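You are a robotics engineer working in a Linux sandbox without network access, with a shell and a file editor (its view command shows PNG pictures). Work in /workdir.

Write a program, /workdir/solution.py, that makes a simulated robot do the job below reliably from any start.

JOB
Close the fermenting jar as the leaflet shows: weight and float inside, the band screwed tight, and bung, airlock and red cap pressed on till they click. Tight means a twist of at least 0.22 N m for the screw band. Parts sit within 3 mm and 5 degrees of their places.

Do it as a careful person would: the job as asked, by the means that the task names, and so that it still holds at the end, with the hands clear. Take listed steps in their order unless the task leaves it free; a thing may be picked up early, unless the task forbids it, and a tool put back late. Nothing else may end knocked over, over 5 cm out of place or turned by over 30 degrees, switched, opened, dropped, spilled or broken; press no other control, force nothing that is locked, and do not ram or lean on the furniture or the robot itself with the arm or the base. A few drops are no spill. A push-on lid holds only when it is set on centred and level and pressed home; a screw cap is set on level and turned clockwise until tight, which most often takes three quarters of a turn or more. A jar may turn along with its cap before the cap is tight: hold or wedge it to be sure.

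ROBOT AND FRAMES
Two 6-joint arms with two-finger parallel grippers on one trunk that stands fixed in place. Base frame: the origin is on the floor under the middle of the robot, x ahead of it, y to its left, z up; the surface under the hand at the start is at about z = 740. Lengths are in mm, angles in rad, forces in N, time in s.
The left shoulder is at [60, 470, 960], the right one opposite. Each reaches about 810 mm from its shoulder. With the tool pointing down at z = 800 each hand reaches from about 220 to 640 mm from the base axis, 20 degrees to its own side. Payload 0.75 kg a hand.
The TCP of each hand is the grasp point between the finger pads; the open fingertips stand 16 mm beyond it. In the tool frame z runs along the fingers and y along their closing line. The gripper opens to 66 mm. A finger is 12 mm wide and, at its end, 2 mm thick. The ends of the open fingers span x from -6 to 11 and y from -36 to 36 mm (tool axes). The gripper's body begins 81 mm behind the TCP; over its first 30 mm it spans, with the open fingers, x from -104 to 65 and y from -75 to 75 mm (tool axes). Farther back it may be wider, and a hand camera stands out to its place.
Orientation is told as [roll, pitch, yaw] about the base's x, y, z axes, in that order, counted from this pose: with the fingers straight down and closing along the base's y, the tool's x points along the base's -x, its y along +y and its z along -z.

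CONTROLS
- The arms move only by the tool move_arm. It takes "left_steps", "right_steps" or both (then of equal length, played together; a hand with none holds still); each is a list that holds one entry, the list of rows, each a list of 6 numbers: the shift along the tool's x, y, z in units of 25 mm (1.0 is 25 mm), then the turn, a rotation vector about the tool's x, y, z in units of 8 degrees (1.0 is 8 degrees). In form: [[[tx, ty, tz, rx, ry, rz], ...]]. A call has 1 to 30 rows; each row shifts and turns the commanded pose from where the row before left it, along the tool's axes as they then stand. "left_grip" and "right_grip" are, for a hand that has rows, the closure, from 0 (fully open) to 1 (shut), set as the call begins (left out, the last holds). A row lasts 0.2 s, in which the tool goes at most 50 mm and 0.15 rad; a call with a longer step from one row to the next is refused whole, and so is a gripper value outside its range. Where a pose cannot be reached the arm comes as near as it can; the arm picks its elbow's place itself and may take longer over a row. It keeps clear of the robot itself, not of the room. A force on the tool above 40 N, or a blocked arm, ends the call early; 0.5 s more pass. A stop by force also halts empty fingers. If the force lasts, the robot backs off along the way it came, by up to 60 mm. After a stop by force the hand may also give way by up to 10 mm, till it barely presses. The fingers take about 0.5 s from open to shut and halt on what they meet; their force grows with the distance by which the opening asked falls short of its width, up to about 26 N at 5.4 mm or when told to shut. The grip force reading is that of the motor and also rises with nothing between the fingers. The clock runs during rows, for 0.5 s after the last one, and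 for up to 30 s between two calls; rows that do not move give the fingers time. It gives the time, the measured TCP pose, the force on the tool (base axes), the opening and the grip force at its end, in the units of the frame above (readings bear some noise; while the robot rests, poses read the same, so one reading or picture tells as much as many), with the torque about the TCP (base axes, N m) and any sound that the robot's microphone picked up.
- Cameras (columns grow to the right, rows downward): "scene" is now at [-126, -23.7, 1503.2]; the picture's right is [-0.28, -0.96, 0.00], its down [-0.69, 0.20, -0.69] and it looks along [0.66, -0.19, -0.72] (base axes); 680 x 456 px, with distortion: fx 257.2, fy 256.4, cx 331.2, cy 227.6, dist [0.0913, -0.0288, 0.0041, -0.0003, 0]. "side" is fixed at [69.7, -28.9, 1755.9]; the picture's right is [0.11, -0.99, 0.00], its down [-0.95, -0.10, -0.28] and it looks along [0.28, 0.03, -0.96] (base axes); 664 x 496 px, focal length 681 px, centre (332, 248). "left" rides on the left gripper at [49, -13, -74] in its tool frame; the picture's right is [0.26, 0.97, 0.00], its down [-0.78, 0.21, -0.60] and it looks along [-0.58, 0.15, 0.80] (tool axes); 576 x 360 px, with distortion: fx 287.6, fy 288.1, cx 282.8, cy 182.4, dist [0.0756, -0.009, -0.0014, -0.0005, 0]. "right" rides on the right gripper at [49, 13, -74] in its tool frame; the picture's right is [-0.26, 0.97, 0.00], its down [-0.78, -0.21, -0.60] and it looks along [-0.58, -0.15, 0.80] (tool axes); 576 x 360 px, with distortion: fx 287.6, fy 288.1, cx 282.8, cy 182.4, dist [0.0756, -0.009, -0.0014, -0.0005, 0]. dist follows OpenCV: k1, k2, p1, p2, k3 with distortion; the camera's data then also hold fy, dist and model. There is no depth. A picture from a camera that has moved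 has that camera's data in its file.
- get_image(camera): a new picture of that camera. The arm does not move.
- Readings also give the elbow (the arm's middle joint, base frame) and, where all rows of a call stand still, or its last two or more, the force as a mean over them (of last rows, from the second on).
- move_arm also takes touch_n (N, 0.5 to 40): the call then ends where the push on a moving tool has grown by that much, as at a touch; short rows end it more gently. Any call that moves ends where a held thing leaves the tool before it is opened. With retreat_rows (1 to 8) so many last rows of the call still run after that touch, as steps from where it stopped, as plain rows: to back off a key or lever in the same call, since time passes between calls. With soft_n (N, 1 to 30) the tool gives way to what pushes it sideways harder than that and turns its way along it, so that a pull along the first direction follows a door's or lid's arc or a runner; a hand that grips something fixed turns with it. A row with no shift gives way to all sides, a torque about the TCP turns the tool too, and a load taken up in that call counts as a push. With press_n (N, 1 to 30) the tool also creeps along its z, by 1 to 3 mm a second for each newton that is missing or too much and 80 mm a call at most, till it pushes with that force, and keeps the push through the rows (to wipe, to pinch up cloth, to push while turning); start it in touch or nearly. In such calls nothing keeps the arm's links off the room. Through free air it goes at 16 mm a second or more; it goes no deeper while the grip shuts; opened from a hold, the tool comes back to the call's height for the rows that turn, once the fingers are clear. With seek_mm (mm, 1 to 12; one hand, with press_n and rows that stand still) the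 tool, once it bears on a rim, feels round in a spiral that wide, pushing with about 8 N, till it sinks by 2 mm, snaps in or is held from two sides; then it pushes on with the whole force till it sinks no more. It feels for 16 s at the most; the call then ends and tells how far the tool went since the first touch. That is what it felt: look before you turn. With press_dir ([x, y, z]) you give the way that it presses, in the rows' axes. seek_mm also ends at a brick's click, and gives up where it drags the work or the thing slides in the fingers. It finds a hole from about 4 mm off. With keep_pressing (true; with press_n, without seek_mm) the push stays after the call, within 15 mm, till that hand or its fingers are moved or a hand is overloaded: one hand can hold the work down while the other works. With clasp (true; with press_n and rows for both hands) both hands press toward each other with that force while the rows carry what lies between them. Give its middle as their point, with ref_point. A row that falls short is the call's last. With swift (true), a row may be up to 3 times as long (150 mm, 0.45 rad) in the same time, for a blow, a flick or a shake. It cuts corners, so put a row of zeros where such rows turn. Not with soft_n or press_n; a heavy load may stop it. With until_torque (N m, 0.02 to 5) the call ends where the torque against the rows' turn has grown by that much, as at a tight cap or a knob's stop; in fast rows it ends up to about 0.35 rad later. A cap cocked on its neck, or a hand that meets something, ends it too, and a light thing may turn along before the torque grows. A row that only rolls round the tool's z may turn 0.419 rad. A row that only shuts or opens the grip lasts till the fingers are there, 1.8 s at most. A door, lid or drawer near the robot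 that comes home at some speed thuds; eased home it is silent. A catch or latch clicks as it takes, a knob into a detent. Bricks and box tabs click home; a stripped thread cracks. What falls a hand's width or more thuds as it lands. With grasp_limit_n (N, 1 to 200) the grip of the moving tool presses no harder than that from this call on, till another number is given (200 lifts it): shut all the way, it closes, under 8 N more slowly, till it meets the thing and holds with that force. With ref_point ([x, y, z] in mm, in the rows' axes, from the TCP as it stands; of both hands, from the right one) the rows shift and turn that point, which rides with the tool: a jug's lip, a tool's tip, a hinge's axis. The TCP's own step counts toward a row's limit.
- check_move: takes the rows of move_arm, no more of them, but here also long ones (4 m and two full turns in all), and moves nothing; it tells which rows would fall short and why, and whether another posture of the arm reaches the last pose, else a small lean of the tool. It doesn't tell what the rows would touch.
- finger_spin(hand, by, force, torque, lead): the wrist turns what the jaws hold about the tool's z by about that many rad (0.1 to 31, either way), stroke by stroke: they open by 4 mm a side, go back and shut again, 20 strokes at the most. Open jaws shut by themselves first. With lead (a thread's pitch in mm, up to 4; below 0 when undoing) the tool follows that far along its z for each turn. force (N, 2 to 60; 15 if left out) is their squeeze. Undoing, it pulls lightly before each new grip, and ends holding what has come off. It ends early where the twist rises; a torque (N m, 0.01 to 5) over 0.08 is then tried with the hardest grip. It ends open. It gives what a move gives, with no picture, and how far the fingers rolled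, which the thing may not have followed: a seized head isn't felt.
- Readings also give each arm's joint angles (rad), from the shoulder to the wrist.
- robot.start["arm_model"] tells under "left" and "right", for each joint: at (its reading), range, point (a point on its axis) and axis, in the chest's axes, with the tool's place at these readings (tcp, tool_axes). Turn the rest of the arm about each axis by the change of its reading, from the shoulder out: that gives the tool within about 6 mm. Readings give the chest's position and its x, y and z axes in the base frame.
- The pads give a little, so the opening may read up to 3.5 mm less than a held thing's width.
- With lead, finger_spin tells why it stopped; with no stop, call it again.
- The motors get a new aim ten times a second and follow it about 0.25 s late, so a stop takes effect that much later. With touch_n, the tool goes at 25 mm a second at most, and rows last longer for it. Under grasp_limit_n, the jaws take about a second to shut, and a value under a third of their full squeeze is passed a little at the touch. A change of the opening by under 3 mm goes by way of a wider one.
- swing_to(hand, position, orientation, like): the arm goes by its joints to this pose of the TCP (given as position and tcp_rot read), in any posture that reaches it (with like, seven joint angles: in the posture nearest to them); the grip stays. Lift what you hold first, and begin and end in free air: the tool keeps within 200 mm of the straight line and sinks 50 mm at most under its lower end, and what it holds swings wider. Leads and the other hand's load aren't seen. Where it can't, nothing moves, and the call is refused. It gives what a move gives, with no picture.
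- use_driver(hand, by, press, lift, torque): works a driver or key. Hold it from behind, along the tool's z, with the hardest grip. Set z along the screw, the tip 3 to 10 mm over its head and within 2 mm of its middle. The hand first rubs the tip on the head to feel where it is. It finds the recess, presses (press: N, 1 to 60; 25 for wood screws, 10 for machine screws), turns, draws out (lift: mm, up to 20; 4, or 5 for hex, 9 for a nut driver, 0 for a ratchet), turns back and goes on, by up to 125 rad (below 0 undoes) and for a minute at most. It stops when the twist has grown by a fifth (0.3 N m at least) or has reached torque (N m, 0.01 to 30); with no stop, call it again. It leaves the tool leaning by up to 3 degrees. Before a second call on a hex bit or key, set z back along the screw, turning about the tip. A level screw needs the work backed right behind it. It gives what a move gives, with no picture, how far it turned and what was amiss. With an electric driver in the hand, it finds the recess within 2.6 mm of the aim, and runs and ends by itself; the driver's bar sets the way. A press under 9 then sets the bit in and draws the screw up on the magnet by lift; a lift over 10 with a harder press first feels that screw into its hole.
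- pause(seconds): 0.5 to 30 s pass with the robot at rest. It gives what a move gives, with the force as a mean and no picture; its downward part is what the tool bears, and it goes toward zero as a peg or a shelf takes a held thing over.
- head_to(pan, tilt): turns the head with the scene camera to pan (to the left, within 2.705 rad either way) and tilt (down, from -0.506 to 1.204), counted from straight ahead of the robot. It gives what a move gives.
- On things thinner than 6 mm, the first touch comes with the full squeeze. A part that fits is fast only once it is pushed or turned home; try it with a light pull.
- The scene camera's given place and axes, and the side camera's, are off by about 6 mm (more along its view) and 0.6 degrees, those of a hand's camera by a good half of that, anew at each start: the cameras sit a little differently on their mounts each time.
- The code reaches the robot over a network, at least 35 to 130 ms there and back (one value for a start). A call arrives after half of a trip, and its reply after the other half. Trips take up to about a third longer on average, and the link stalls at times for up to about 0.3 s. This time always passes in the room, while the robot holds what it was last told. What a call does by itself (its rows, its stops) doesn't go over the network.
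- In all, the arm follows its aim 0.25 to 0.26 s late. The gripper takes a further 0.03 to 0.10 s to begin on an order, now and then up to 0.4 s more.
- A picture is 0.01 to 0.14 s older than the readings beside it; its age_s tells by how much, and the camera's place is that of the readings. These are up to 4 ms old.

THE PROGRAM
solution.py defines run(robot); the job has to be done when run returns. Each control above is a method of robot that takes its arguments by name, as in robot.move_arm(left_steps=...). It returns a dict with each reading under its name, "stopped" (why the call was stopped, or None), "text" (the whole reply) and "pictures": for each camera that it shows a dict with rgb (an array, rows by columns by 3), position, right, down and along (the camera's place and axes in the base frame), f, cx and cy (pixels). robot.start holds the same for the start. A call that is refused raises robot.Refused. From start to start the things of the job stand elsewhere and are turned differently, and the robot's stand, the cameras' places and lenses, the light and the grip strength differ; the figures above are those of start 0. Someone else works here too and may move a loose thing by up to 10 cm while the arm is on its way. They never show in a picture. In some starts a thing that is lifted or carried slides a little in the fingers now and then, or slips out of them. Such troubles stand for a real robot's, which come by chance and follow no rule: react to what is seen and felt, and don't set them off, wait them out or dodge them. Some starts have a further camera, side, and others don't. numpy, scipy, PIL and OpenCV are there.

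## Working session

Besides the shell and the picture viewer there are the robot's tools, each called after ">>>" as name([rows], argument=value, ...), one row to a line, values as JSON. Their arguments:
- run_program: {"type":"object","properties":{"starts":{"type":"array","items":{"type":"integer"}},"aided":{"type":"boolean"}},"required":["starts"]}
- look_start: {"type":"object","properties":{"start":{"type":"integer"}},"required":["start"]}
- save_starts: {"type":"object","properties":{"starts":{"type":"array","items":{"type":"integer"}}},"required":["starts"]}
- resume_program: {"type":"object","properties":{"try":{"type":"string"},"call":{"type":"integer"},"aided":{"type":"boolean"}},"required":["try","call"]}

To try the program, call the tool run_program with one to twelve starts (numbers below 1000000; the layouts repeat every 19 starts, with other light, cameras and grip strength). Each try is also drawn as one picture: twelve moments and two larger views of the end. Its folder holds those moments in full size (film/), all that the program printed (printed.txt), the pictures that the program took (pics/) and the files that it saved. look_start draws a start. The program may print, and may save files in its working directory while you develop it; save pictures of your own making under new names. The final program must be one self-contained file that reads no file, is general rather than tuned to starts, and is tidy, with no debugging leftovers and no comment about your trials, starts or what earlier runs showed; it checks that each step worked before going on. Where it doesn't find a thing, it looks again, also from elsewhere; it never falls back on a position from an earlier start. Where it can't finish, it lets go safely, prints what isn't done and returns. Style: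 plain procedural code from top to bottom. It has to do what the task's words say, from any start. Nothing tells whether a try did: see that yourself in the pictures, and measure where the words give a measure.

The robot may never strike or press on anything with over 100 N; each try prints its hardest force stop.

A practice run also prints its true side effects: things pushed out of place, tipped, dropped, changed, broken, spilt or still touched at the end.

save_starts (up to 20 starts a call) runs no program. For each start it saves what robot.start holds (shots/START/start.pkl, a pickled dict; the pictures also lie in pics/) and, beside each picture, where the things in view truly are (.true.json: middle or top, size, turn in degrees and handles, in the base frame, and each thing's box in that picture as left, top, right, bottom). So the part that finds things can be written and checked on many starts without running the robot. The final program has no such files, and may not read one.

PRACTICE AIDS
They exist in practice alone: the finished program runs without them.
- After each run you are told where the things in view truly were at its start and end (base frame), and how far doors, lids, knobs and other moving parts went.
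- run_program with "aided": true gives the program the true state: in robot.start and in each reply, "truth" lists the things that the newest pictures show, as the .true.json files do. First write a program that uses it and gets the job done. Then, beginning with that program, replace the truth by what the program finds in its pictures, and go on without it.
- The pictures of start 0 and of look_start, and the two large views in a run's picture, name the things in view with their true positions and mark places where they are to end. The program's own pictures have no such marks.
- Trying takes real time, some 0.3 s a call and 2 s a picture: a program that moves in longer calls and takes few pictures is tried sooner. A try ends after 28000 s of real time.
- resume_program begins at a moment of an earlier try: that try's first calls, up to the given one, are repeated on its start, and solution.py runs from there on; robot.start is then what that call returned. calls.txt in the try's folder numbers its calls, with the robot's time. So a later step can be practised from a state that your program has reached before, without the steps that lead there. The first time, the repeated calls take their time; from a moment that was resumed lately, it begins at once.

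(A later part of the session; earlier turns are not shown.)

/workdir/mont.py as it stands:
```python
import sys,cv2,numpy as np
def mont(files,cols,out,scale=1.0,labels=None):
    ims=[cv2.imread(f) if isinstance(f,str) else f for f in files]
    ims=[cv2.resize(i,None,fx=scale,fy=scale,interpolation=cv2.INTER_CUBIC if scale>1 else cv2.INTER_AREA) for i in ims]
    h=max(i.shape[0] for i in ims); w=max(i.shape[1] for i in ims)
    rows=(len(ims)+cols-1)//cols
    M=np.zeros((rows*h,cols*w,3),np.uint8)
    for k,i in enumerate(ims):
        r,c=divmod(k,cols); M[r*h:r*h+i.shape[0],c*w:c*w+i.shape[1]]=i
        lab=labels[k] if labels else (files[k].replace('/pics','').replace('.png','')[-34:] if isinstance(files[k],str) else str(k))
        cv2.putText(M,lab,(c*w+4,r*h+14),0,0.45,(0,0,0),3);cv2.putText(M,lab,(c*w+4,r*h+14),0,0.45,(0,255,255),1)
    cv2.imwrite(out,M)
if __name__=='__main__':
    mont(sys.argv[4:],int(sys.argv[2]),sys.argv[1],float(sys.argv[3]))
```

View /workdir/v/a.png

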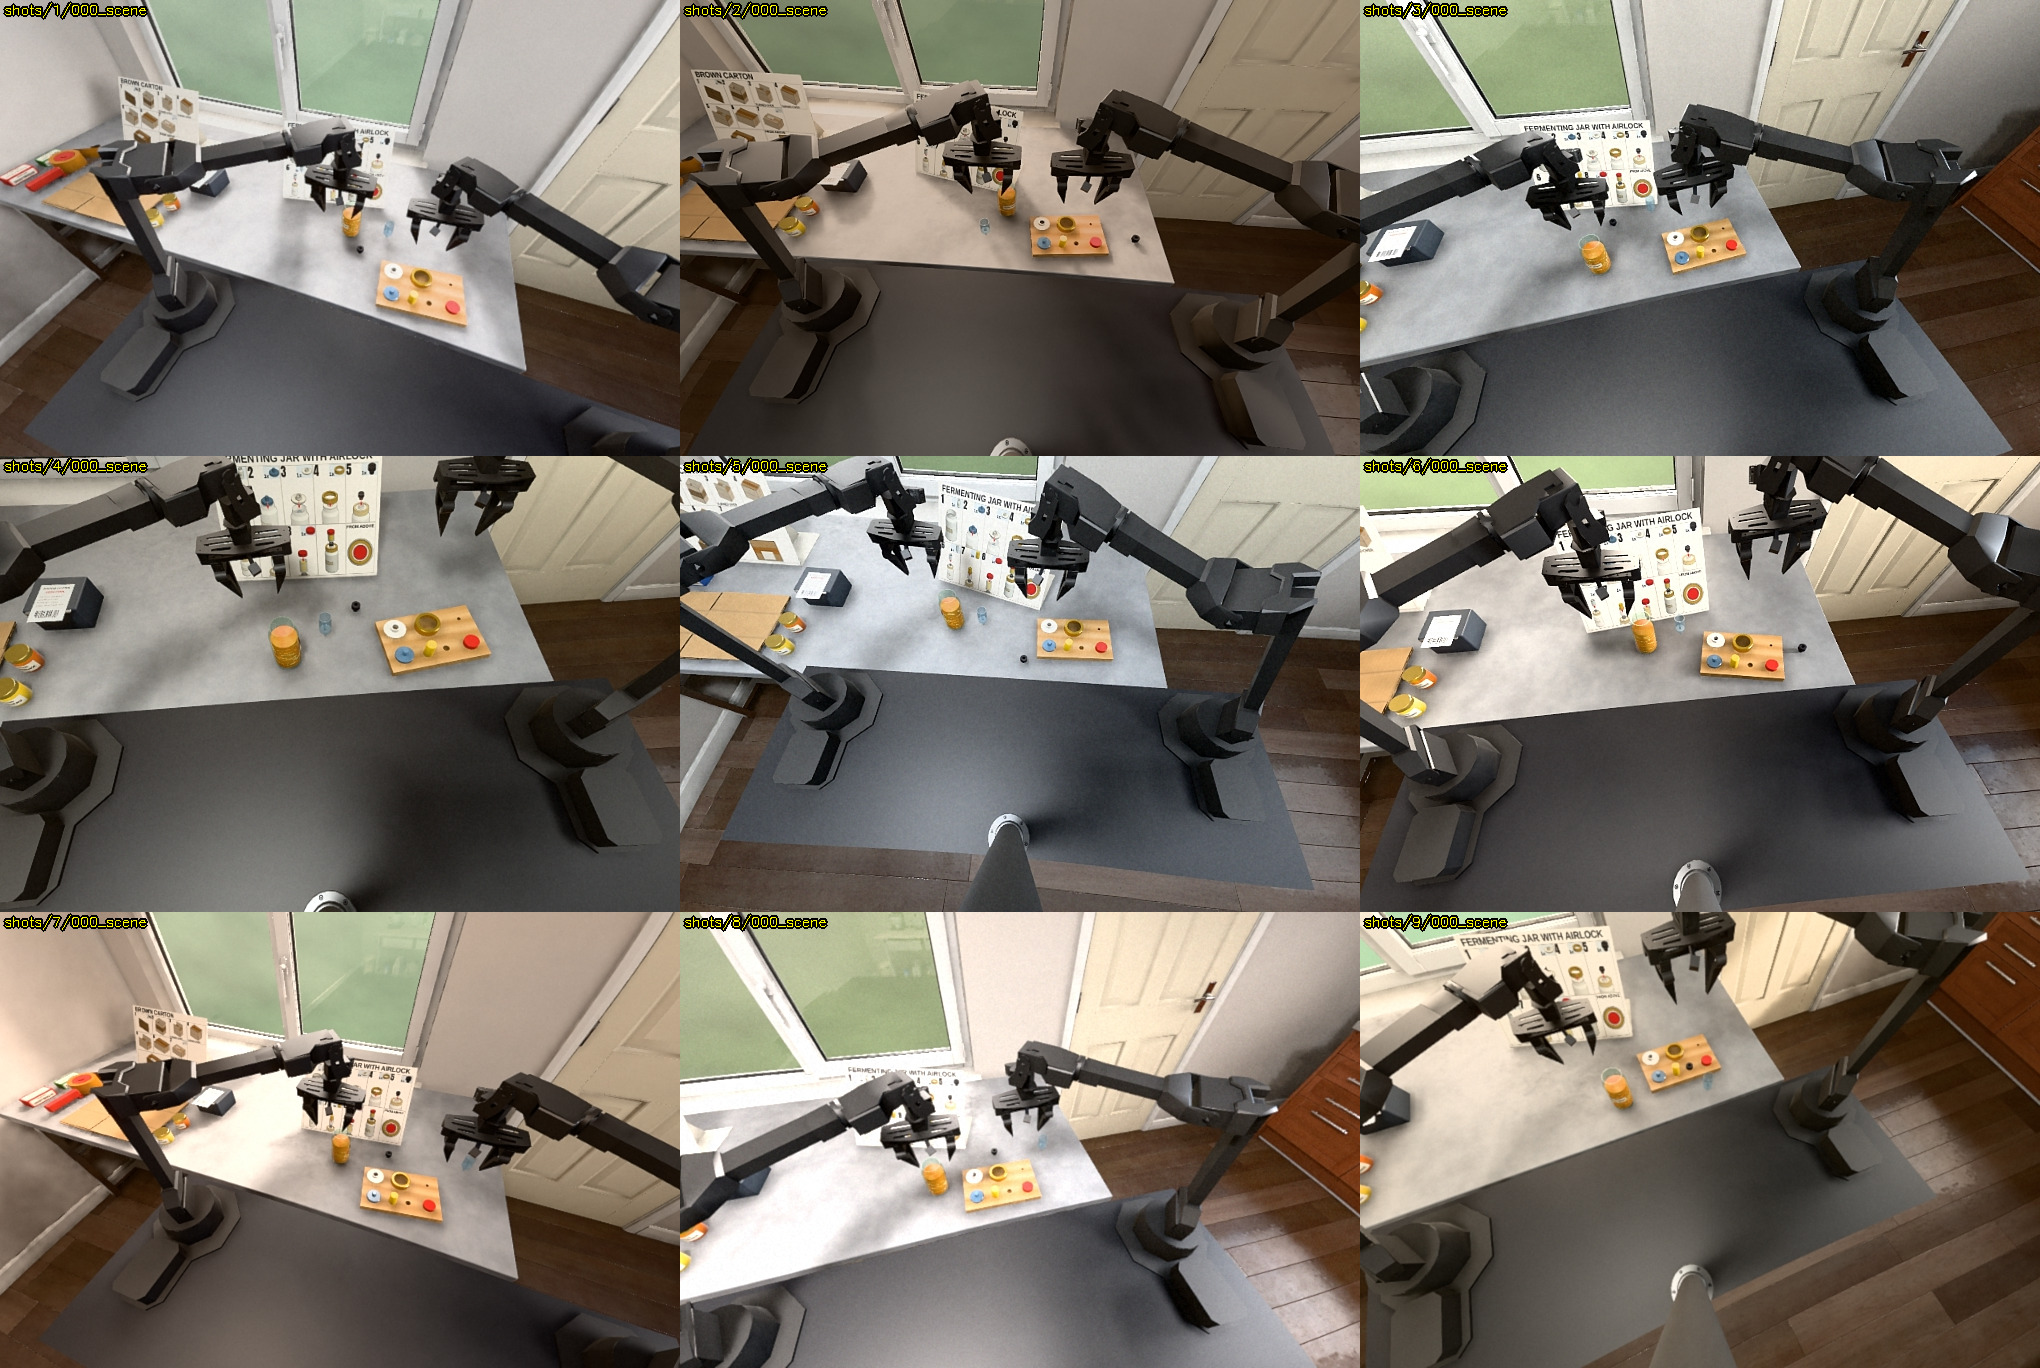

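View /workdir/v/b.png

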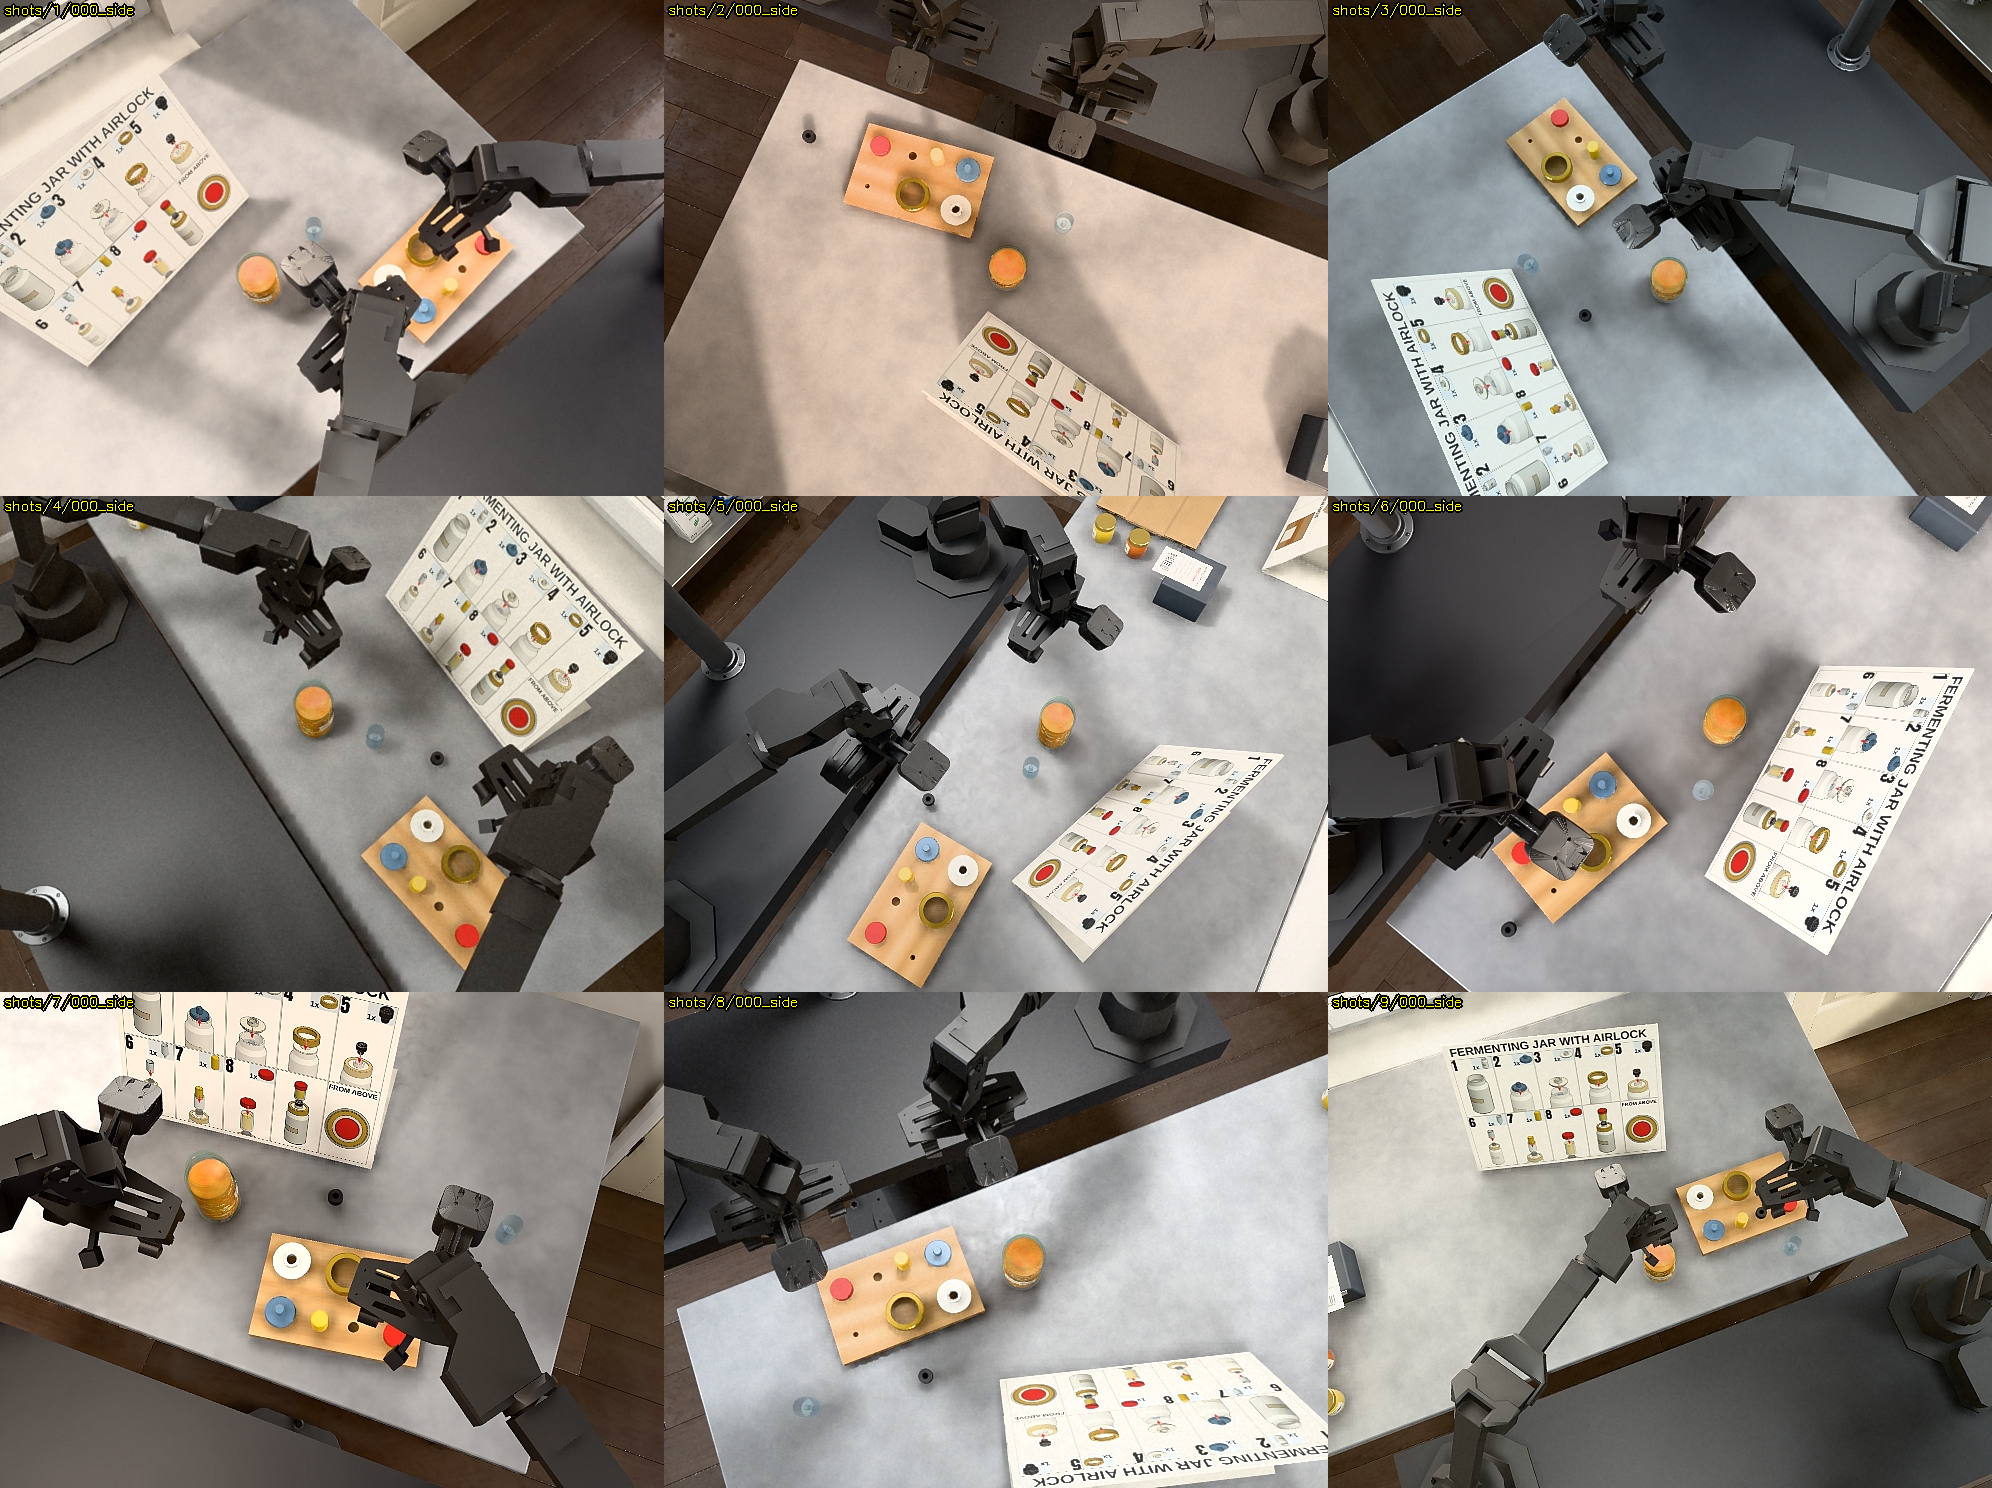

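```bash
cd /workdir; mkdir -p dev; cat > dev/base.py <<'E'
import numpy as np, cv2, pickle, time
from scipy.spatial.transform import Rotation as Rot
np.set_printoptions(precision=2,suppress=True,linewidth=200)
DOWN=np.diag([-1.,1.,-1.])
S={}
def rpy(r,p,y): return Rot.from_euler('xyz',[r,p,y]).as_matrix()@DOWN
def pose(h,r=None):
    r=r or S['last']
    return np.array(r[h+'_position'],float), rpy(*r[h+'_tcp_rot'])
def init(robot):
    S['robot']=robot; S['last']=robot.start
    S['cmd']={h:pose(h) for h in('left','right')}
    S['truth']={}
    note(robot.start)
def note(r):
    if 'left_position' in r: S['last']=r
    for t in r.get('truth',[]) or []:
        S['truth'][t['name']]=t
    return r
def rows_to(p0,R0,p1,R1,mm=30,rad=0.12,n=None):
    rv=Rot.from_matrix(R0.T@R1).as_rotvec()
    n=n or max(1,int(np.ceil(max(np.linalg.norm(p1-p0)/mm,np.linalg.norm(rv)/rad))))
    rows=[];R=R0
    for i in range(n):
        rows.append([*(R.T@(p1-p0)/n/25),*(np.degrees(rv/n)/8)])
        R=R@Rot.from_rotvec(rv/n).as_matrix()
    return [[float(x) for x in r] for r in rows]
def go(h,p=None,R=None,grip=None,mm=30,rad=0.12,still=0,**kw):
    p0,R0=S['cmd'][h]
    p=p0 if p is None else np.array(p,float); R=R0 if R is None else R
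    rows=rows_to(p0,R0,p,R,mm,rad)+[[0.]*6]*still
    while rows:
        a={h+'_steps':[rows[:30]]}; rows=rows[30:]
        if grip is not None: a[h+'_grip']=grip
        r=note(S['robot'].move_arm(**a,**kw))
        if r['stopped']: print('STOPPED',r['stopped']); break
    S['cmd'][h]=(p,R)
    return r
def show(h,tag=''):
    r=S['last'];p,R=pose(h);pc,Rc=S['cmd'][h]
    print(tag,'t',r['clock'],h,'p',p,'err',p-pc,'rot err deg',np.degrees(Rot.from_matrix(R@Rc.T).as_rotvec()),'F',r[h+'_wrist_force'],'T',r[h+'_wrist_torque'],'w',r[h+'_grip_width'],r[h+'_finger_force'],'q',r[h+'_joint angles'])
E
cat > dev/e1.py <<'E'
def run(robot):
    init(robot)
    print(robot.start.get('truth'))
    print([a for a in dir(robot) if not a.startswith('_')])
    r=go('right',[330,-250,1000],rpy(0,0,0)); print(r['text']); print(r.keys(), r['pictures'].keys()); show('right')
    r=go('right',still=3); show('right','still')
    r=go('right',still=3); show('right','still')
    for y in (230,130,30):
        go('left',[500,y,980],rpy(0,-0.45,0)); show('left')
        r=robot.get_image(camera='left')
    print(r.keys(), r['text'])
    for y in (30,130,230):
        go('left',[500,y,900],rpy(0,-0.3,0)); show('left')
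        r=robot.get_image(camera='left')
    go('left',[450,300,1050],rpy(0,0,0)); show('left')
    for p in ([290,-25,840],[370,-25,830],[365,-110,830],[285,-85,850],[290,-198,830],[288,-264,810]):
        go('right',p,rpy(0,0,0)); show('right')
        robot.get_image(camera='right')
    go('right',[300,-100,980]);show('right')
    go('right',[335,107,940]);show('right')
    robot.get_image(camera='right')
    go('right',[438,141,940]);show('right')
    go('right',[438,141,880]);show('right')
    robot.get_image(camera='right')
    go('right',[438,141,1000]);show('right')
E
cat dev/base.py dev/e1.py > solution.py
```

```text
(no output)
```

>>> run_program(starts=[0], aided=true)

```text
start 0: the program ran to its end; ended at 32 s after 35 calls; force stops 0; side effects: none; picture: runs/002_start0/film.png
truly, at the start (base frame, mm): fermenting jar middle [335.0, 107.0, 807.0], turned -3.0 degrees; pickling weight middle [290.0, -25.0, 771.0], turned -90.0 degrees; airlock lid middle [370.0, -25.0, 767.0], turned -90.0 degrees; airlock float middle [285.0, -85.0, 779.0], turned -90.0 degrees; screw band middle [365.0, -110.0, 767.0], turned -90.0 degrees; rubber bung middle [288.0, -264.0, 752.0], turned 42.0 degrees; airlock middle [438.0, 141.0, 778.0], turned -114.0 degrees; airlock cap middle [290.0, -198.0, 764.0], turned -90.0 degrees; airlock parts board middle [330.0, -110.0, 749.0], turned -90.0 degrees; fermenting jar leaflet middle [638.0, 130.0, 873.0], turned -93.0 degrees
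truly, at the end (base frame, mm): fermenting jar middle [335.0, 107.0, 807.0], turned -3.0 degrees; pickling weight middle [290.0, -25.0, 771.0], turned -90.0 degrees; airlock lid middle [370.0, -25.0, 767.0], turned -90.0 degrees; airlock float middle [285.0, -85.0, 779.0], turned -90.0 degrees; screw band middle [365.0, -110.0, 767.0], turned -90.0 degrees; rubber bung middle [288.0, -264.0, 752.0], turned 42.0 degrees; airlock middle [438.0, 141.0, 778.0], turned -114.0 degrees; airlock cap middle [290.0, -198.0, 764.0], turned -90.0 degrees; airlock parts board middle [330.0, -110.0, 749.0], turned -90.0 degrees; fermenting jar leaflet middle [638.0, 130.0, 873.0], turned -93.0 degrees
t p [500.5 229.7 891.8] err [ 0.5 -0.3 -8.2] rot err deg [0.38 1.09 0.52] F [11.4, -8.3, -2.3] T [0.2, 0.19, 0.01] w 66.0 0.2 q [0.56, 0.438, 0.0, 1.553, -0.194, 0.925, 0.667]
 t 15.5 left p [ 449.9  300.1 1040.7] err [-0.1  0.1 -9.3] rot err deg [0.28 1.09 0.34] F [1.9, -0.7, -5.3] T [0.05, -0.21, 0.02] w 66.0 0.0 q [0.41, 0.241, 0.0, 1.318, 0.002, 1.604, 0.414]
 t 18.1 right p [290.2 -26.1 842. ] err [ 0.2 -1.1  2. ] rot err deg [-0.11 -0.17  0.23] F [-4.5, -10.5, 0.7] T [0.27, -0.05, 0.0] w 66.0 0.0 q [1.094, 0.639, 0.0, 1.358, -0.003, 1.145, 1.091]
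 t 19.3 right p [371.9 -26.6 831.8] err [ 1.9 -1.6  1.8] rot err deg [-0.11 -0.11 -0.29] F [-9.3, -13.0, 0.9] T [0.14, -0.17, -0.01] w 66.0 0.1 q [0.958, 0.803, 0.0, 1.086, -0.002, 1.253, 0.963]
 t 20.6 right p [ 365.5 -109.5  822.5] err [ 0.5  0.5 -7.5] rot err deg [-0.69  0.57 -0.11] F [7.8, 10.2, -2.7] T [-0.19, 0.05, 0.02] w 66.0 0.0 q [0.867, 0.595, 0.0, 1.508, 0.002, 1.054, 0.869]
 t 21.8 right p [285.5 -85.3 844.2] err [ 0.5 -0.3 -5.8] rot err deg [-0.57  0.4   0.17] F [6.1, 11.3, -3.0] T [-0.11, 0.07, 0.01] w 66.0 0.0 q [1.04, 0.48, 0.0, 1.632, 0.002, 1.044, 1.035]
 t 23.2 right p [ 290.6 -195.8  828.4] err [ 0.6  2.2 -1.6] rot err deg [-0.29  0.4  -0.11] F [6.8, 8.0, -3.5] T [-0.23, 0.06, 0.03] w 66.0 0.0 q [0.871, 0.279, 0.0, 2.039, 0.002, 0.833, 0.869]
 t 24.5 right p [ 287.7 -261.4  809.2] err [-0.3  2.6 -0.8] rot err deg [-0.11  0.4   0.  ] F [6.3, 5.8, -4.1] T [-0.24, 0.14, 0.06] w 66.0 0.2 q [0.74, 0.208, 0.0, 2.248, 0.007, 0.691, 0.733]
 t 26.7 right p [ 298.2 -101.8  979.9] err [-1.8 -1.8 -0.1] rot err deg [0.23 0.11 0.11] F [-6.7, -8.8, -2.7] T [0.22, -0.01, 0.01] w 66.0 0.0 q [0.995, 0.29, 0.0, 1.452, 0.003, 1.398, 0.993]
 t 28.6 right p [324.3  39.3 954. ] err [-10.7 -67.7  14. ] rot err deg [0.   0.   0.17] F [-3.9, -7.0, -0.8] T [0.26, -0.03, 0.06] w 66.0 0.1 q [1.093, 1.023, 0.0, 0.251, 0.002, 1.869, 1.089]
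 t 29.4 right p [324.5  39.8 954.2] err [-113.5 -101.2   14.2] rot err deg [0.11 0.   0.17] F [-2.0, -4.4, 0.9] T [0.24, -0.07, 0.04] w 66.0 0.1 q [1.093, 1.03, 0.0, 0.234, 0.002, 1.876, 1.089]
 t 30.4 right p [323.9  38.2 878.6] err [-114.1 -102.8   -1.4] rot err deg [-1.43  0.8   0.07] F [13.6, 24.3, -1.0] T [-0.11, 0.17, -0.01] w 66.0 0.0 q [1.091, 0.948, 0.0, 0.651, 0.002, 1.571, 1.089]
 t 31.7 right p [323.   36.9 962.6] err [-115.  -104.1  -37.4] rot err deg [0.   0.   0.11] F [-1.8, -4.3, 0.5] T [0.19, -0.04, 0.04] w 66.0 0.0 q [1.093, 1.016, 0.0, 0.232, 0.002, 1.892, 1.089]
```

```bash
cd /workdir; ls runs/002_start0 runs/002_start0/*/; cat runs/002_start0/printed.txt | cut -c1-600 | head -70; cat runs/002_start0/calls.txt | cut -c1-200
```

```text
runs/002_start0:
calls.txt
film
film.png
pics
printed.txt
solution.py

runs/002_start0/film/:
00_0s.png
01_6s.png
02_6s.png
03_12s.png
04_12s.png
05_18s.png
06_18s.png
07_23s.png
08_23s.png
09_29s.png
10_29s.png
11_32s.png

runs/002_start0/pics/:
000_left.json
000_left.png
000_right.json
000_right.png
000_scene.json
000_scene.png
000_side.json
000_side.png
006_left.json
006_left.png
008_left.json
008_left.png
010_left.json
010_left.png
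012_left.json
012_left.png
015_left.json
015_left.png
017_left.json
017_left.png
021_right.json
021_right.png
023_right.json
023_right.png
025_right.json
025_right.png
027_right.json
027_right.png
030_right.json
030_right.png
032_right.json
032_right.png
036_right.json
036_right.png
039_right.json
039_right.png
[{'name': 'fermenting jar', 'centre': [335.0, 107.0, 807.0], 'size': [70.0, 70.0, 135.0], 'yaw': -3.0, 'tilt': 0, 'foot_top_z': [740.0, 875.0]}, {'name': 'pickling weight', 'centre': [290.0, -25.0, 771.0], 'size': [47.0, 46.0, 26.0], 'yaw': -90.0, 'tilt': 0, 'foot_top_z': [758.0, 784.0]}, {'name': 'airlock lid', 'centre': [370.0, -25.0, 767.0], 'size': [57.0, 57.0, 18.0], 'yaw': -90.0, 'tilt': 0, 'foot_top_z': [758.0, 776.0]}, {'name': 'airlock float', 'centre': [285.0, -85.0, 779.0], 'size': [24.0, 24.0, 41.0], 'yaw': -90.0, 'tilt': 0, 'foot_top_z': [758.0, 799.0]}, {'name': 'screw band', 'ce
['Refused', 'start']
clock: 1.6
left_position: [299.3, 189.1, 1104.3]
left_tcp_rot: [0.011, 0.009, -0.004]
left_wrist_force: [0.8, 0.4, -0.5]
left_wrist_torque: [0.01, 0.18, -0.03]
left_grip_width: 66.0
left_finger_force: 0.0
left_joint angles: [0.866, 0.054, 0.0, 1.356, 0.0, 1.745, 0.862]
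left_elbow: [108.9, 411.9, 1255.9]
right_position: [330.9, -248.9, 997.4]
right_tcp_rot: [-0.007, 0.009, 0.0]
right_wrist_force: [7.7, 6.3, 2.3]
right_wrist_torque: [-0.24, 0.15, -0.02]
right_grip_width: 66.0
right_finger_force: 0.2
right_joint angles: [0.684, -0.003, 0.0, 1.785, 0.002, 1.37, 0.682]
right_elbow: [105.0, -433.0, 1259.9]
right joints allow a turn about the tool's z of: [2.269, -3.665]
chest position: [-0.0, 0.0, 959.8]
chest axes: [[1.0, 0.0, 0.0], [0.0, 1.0, 0.0], [0.0, 0.0, 1.0]]
head pan, tilt: [-0.284, 0.806]
dict_keys(['stopped', 'text', 'clock', 'left_position', 'left_tcp_rot', 'left_wrist_force', 'left_wrist_torque', 'left_grip_width', 'left_finger_force', 'left_joint angles', 'left_elbow', 'right_position', 'right_tcp_rot', 'right_wrist_force', 'right_wrist_torque', 'right_grip_width', 'right_finger_force', 'right_joint angles', 'right_elbow', "right joints allow a turn about the tool's z of", 'chest position', 'chest axes', 'head pan, tilt', 'truth', 'pictures']) dict_keys([])
 t 1.6 right p [ 330.9 -248.9  997.4] err [ 0.9  1.1 -2.6] rot err deg [-0.4   0.52  0.  ] F [7.7, 6.3, 2.3] T [-0.24, 0.15, -0.02] w 66.0 0.2 q [0.684, -0.003, 0.0, 1.785, 0.002, 1.37, 0.682]
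still t 3.0 right p [ 330.1 -249.4  997.4] err [ 0.1  0.6 -2.6] rot err deg [-0.29  0.52  0.  ] F [7.6, 4.8, 1.6] T [-0.25, 0.14, 0.05] w 66.0 0.0 q [0.684, -0.007, 0.0, 1.789, 0.002, 1.37, 0.682]
still t 4.3 right p [ 330.  -249.4  997.4] err [ 0.   0.6 -2.6] rot err deg [-0.29  0.52  0.  ] F [6.1, 6.0, 1.7] T [-0.22, 0.14, -0.01] w 66.0 0.0 q [0.684, -0.007, 0.0, 1.789, 0.002, 1.37, 0.682]
 t 6.5 left p [497.5 229.1 985. ] err [-2.5 -0.9  5. ] rot err deg [-0.52  0.11  0.27] F [0.8, -0.4, 4.3] T [0.03, 0.2, 0.05] w 66.0 0.1 q [0.599, 0.255, 0.0, 1.552, -0.291, 0.976, 0.726]
 t 7.9 left p [497.4 130.8 979.6] err [-2.6  0.8 -0.4] rot err deg [-0.05  0.52  0.09] F [-9.7, 8.9, -2.2] T [-0.23, -0.06, -0.06] w 66.0 0.0 q [0.766, 0.48, 0.0, 1.22, -0.332, 1.134, 0.86]
 t 9.4 left p [499.   29.6 979. ] err [-1.  -0.4 -1. ] rot err deg [-0.    0.52  0.11] F [-11.6, 15.9, -4.3] T [-0.18, 0.03, -0.07] w 66.0 0.1 q [0.895, 0.888, 0.0, 0.492, -0.342, 1.48, 0.878]
dict_keys(['stopped', 'text', 'taken', 'truth', 'pictures']) taken
 t 10.8 left p [500.2  28.5 903.4] err [ 0.2 -1.5  3.4] rot err deg [-0.16 -0.12  0.24] F [-6.9, 7.0, 1.9] T [-0.03, -0.14, 0.02] w 66.0 0.1 q [0.859, 0.988, 0.0, 0.52, -0.227, 1.436, 0.871]
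 t 12.2 left p [500.6 130.1 888.5] err [  0.6   0.1 -11.5] rot err deg [0.77 1.09 0.52] F [13.5, -11.3, -2.1] T [0.22, 0.06, 0.02] w 66.0 0.0 q [0.728, 0.644, 0.0, 1.21, -0.222, 1.096, 0.817]
 t 13.7 left p [500.5 229.7 891.8] err [ 0.5 -0.3 -8.2] rot err deg [0.38 1.09 0.52] F [11.4, -8.3, -2.3] T [0.2, 0.19, 0.01] w 66.0 0.2 q [0.56, 0.438, 0.0, 1.553, -0.194, 0.925, 0.667]
 t 15.5 left p [ 449.9  300.1 1040.7] err [-0.1  0.1 -9.3] rot err deg [0.28 1.09 0.34] F [1.9, -0.7, -5.3] T [0.05, -0.21, 0.02] w 66.0 0.0 q [0.41, 0.241, 0.0, 1.318, 0.002, 1.604, 0.414]
 t 18.1 right p [290.2 -26.1 842. ] err [ 0.2 -1.1  2. ] rot err deg [-0.11 -0.17  0.23] F [-4.5, -10.5, 0.7] T [0.27, -0.05, 0.0] w 66.0 0.0 q [1.094, 0.639, 0.0, 1.358, -0.003, 1.145, 1.091]
 t 19.3 right p [371.9 -26.6 831.8] err [ 1.9 -1.6  1.8] rot err deg [-0.11 -0.11 -0.29] F [-9.3, -13.0, 0.9] T [0.14, -0.17, -0.01] w 66.0 0.1 q [0.958, 0.803, 0.0, 1.086, -0.002, 1.253, 0.963]
 t 20.6 right p [ 365.5 -109.5  822.5] err [ 0.5  0.5 -7.5] rot err deg [-0.69  0.57 -0.11] F [7.8, 10.2, -2.7] T [-0.19, 0.05, 0.02] w 66.0 0.0 q [0.867, 0.595, 0.0, 1.508, 0.002, 1.054, 0.869]
 t 21.8 right p [285.5 -85.3 844.2] err [ 0.5 -0.3 -5.8] rot err deg [-0.57  0.4   0.17] F [6.1, 11.3, -3.0] T [-0.11, 0.07, 0.01] w 66.0 0.0 q [1.04, 0.48, 0.0, 1.632, 0.002, 1.044, 1.035]
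 t 23.2 right p [ 290.6 -195.8  828.4] err [ 0.6  2.2 -1.6] rot err deg [-0.29  0.4  -0.11] F [6.8, 8.0, -3.5] T [-0.23, 0.06, 0.03] w 66.0 0.0 q [0.871, 0.279, 0.0, 2.039, 0.002, 0.833, 0.869]
 t 24.5 right p [ 287.7 -261.4  809.2] err [-0.3  2.6 -0.8] rot err deg [-0.11  0.4   0.  ] F [6.3, 5.8, -4.1] T [-0.24, 0.14, 0.06] w 66.0 0.2 q [0.74, 0.208, 0.0, 2.248, 0.007, 0.691, 0.733]
 t 26.7 right p [ 298.2 -101.8  979.9] err [-1.8 -1.8 -0.1] rot err deg [0.23 0.11 0.11] F [-6.7, -8.8, -2.7] T [0.22, -0.01, 0.01] w 66.0 0.0 q [0.995, 0.29, 0.0, 1.452, 0.003, 1.398, 0.993]
 t 28.6 right p [324.3  39.3 954. ] err [-10.7 -67.7  14. ] rot err deg [0.   0.   0.17] F [-3.9, -7.0, -0.8] T [0.26, -0.03, 0.06] w 66.0 0.1 q [1.093, 1.023, 0.0, 0.251, 0.002, 1.869, 1.089]
 t 29.4 right p [324.5  39.8 954.2] err [-113.5 -101.2   14.2] rot err deg [0.11 0.   0.17] F [-2.0, -4.4, 0.9] T [0.24, -0.07, 0.04] w 66.0 0.1 q [1.093, 1.03, 0.0, 0.234, 0.002, 1.876, 1.089]
 t 30.4 right p [323.9  38.2 878.6] err [-114.1 -102.8   -1.4] rot err deg [-1.43  0.8   0.07] F [13.6, 24.3, -1.0] T [-0.11, 0.17, -0.01] w 66.0 0.0 q [1.091, 0.948, 0.0, 0.651, 0.002, 1.571, 1.089]
 t 31.7 right p [323.   36.9 962.6] err [-115.  -104.1  -37.4] rot err deg [0.   0.   0.11] F [-1.8, -4.3, 0.5] T [0.19, -0.04, 0.04] w 66.0 0.0 q [1.093, 1.016, 0.0, 0.232, 0.002, 1.892, 1.089]
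1 1.6 s move_arm
2 3.0 s move_arm
3 4.3 s move_arm
4 6.5 s move_arm
5 6.5 s get_image
6 7.9 s move_arm
7 8.0 s get_image
8 9.4 s move_arm
9 9.4 s get_image
10 10.8 s move_arm
11 10.8 s get_image
12 12.2 s move_arm
13 12.3 s get_image
14 13.7 s move_arm
15 13.7 s get_image
16 15.5 s move_arm
17 18.1 s move_arm
18 18.2 s get_image
19 19.3 s move_arm
20 19.4 s get_image
21 20.6 s move_arm
22 20.6 s get_image
23 21.8 s move_arm
24 21.9 s get_image
25 23.2 s move_arm
26 23.3 s get_image
27 24.5 s move_arm
28 24.5 s get_image
29 26.7 s move_arm
30 28.6 s move_arm
31 28.7 s get_image
32 29.4 s move_arm
33 30.4 s move_arm
34 30.5 s get_image
35 31.7 s move_arm
```

View /workdir/runs/002_start0/film.png

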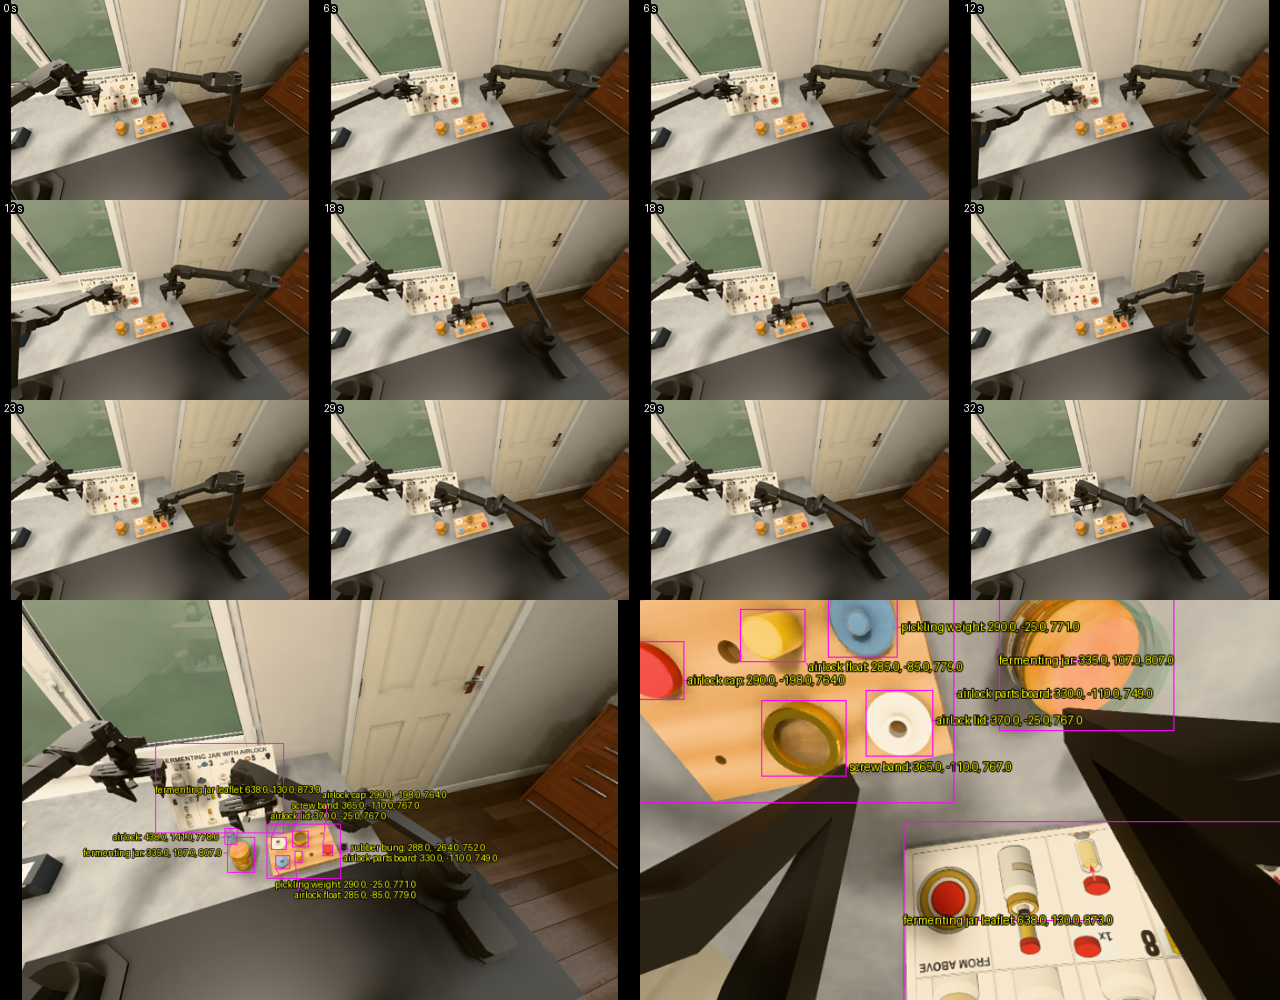

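```bash
cd /workdir; python3 - <<'E'
import cv2,glob
from mont import mont
f=sorted(glob.glob('runs/002_start0/pics/0*_left.png'))[1:]
mont([cv2.rotate(cv2.imread(x),cv2.ROTATE_180) for x in f],2,'v/a.png',1.6)
f=sorted(glob.glob('runs/002_start0/pics/0*_right.png'))[1:7]
mont(f,2,'v/b.png',1.6)
E
```

```text
(no output)
```

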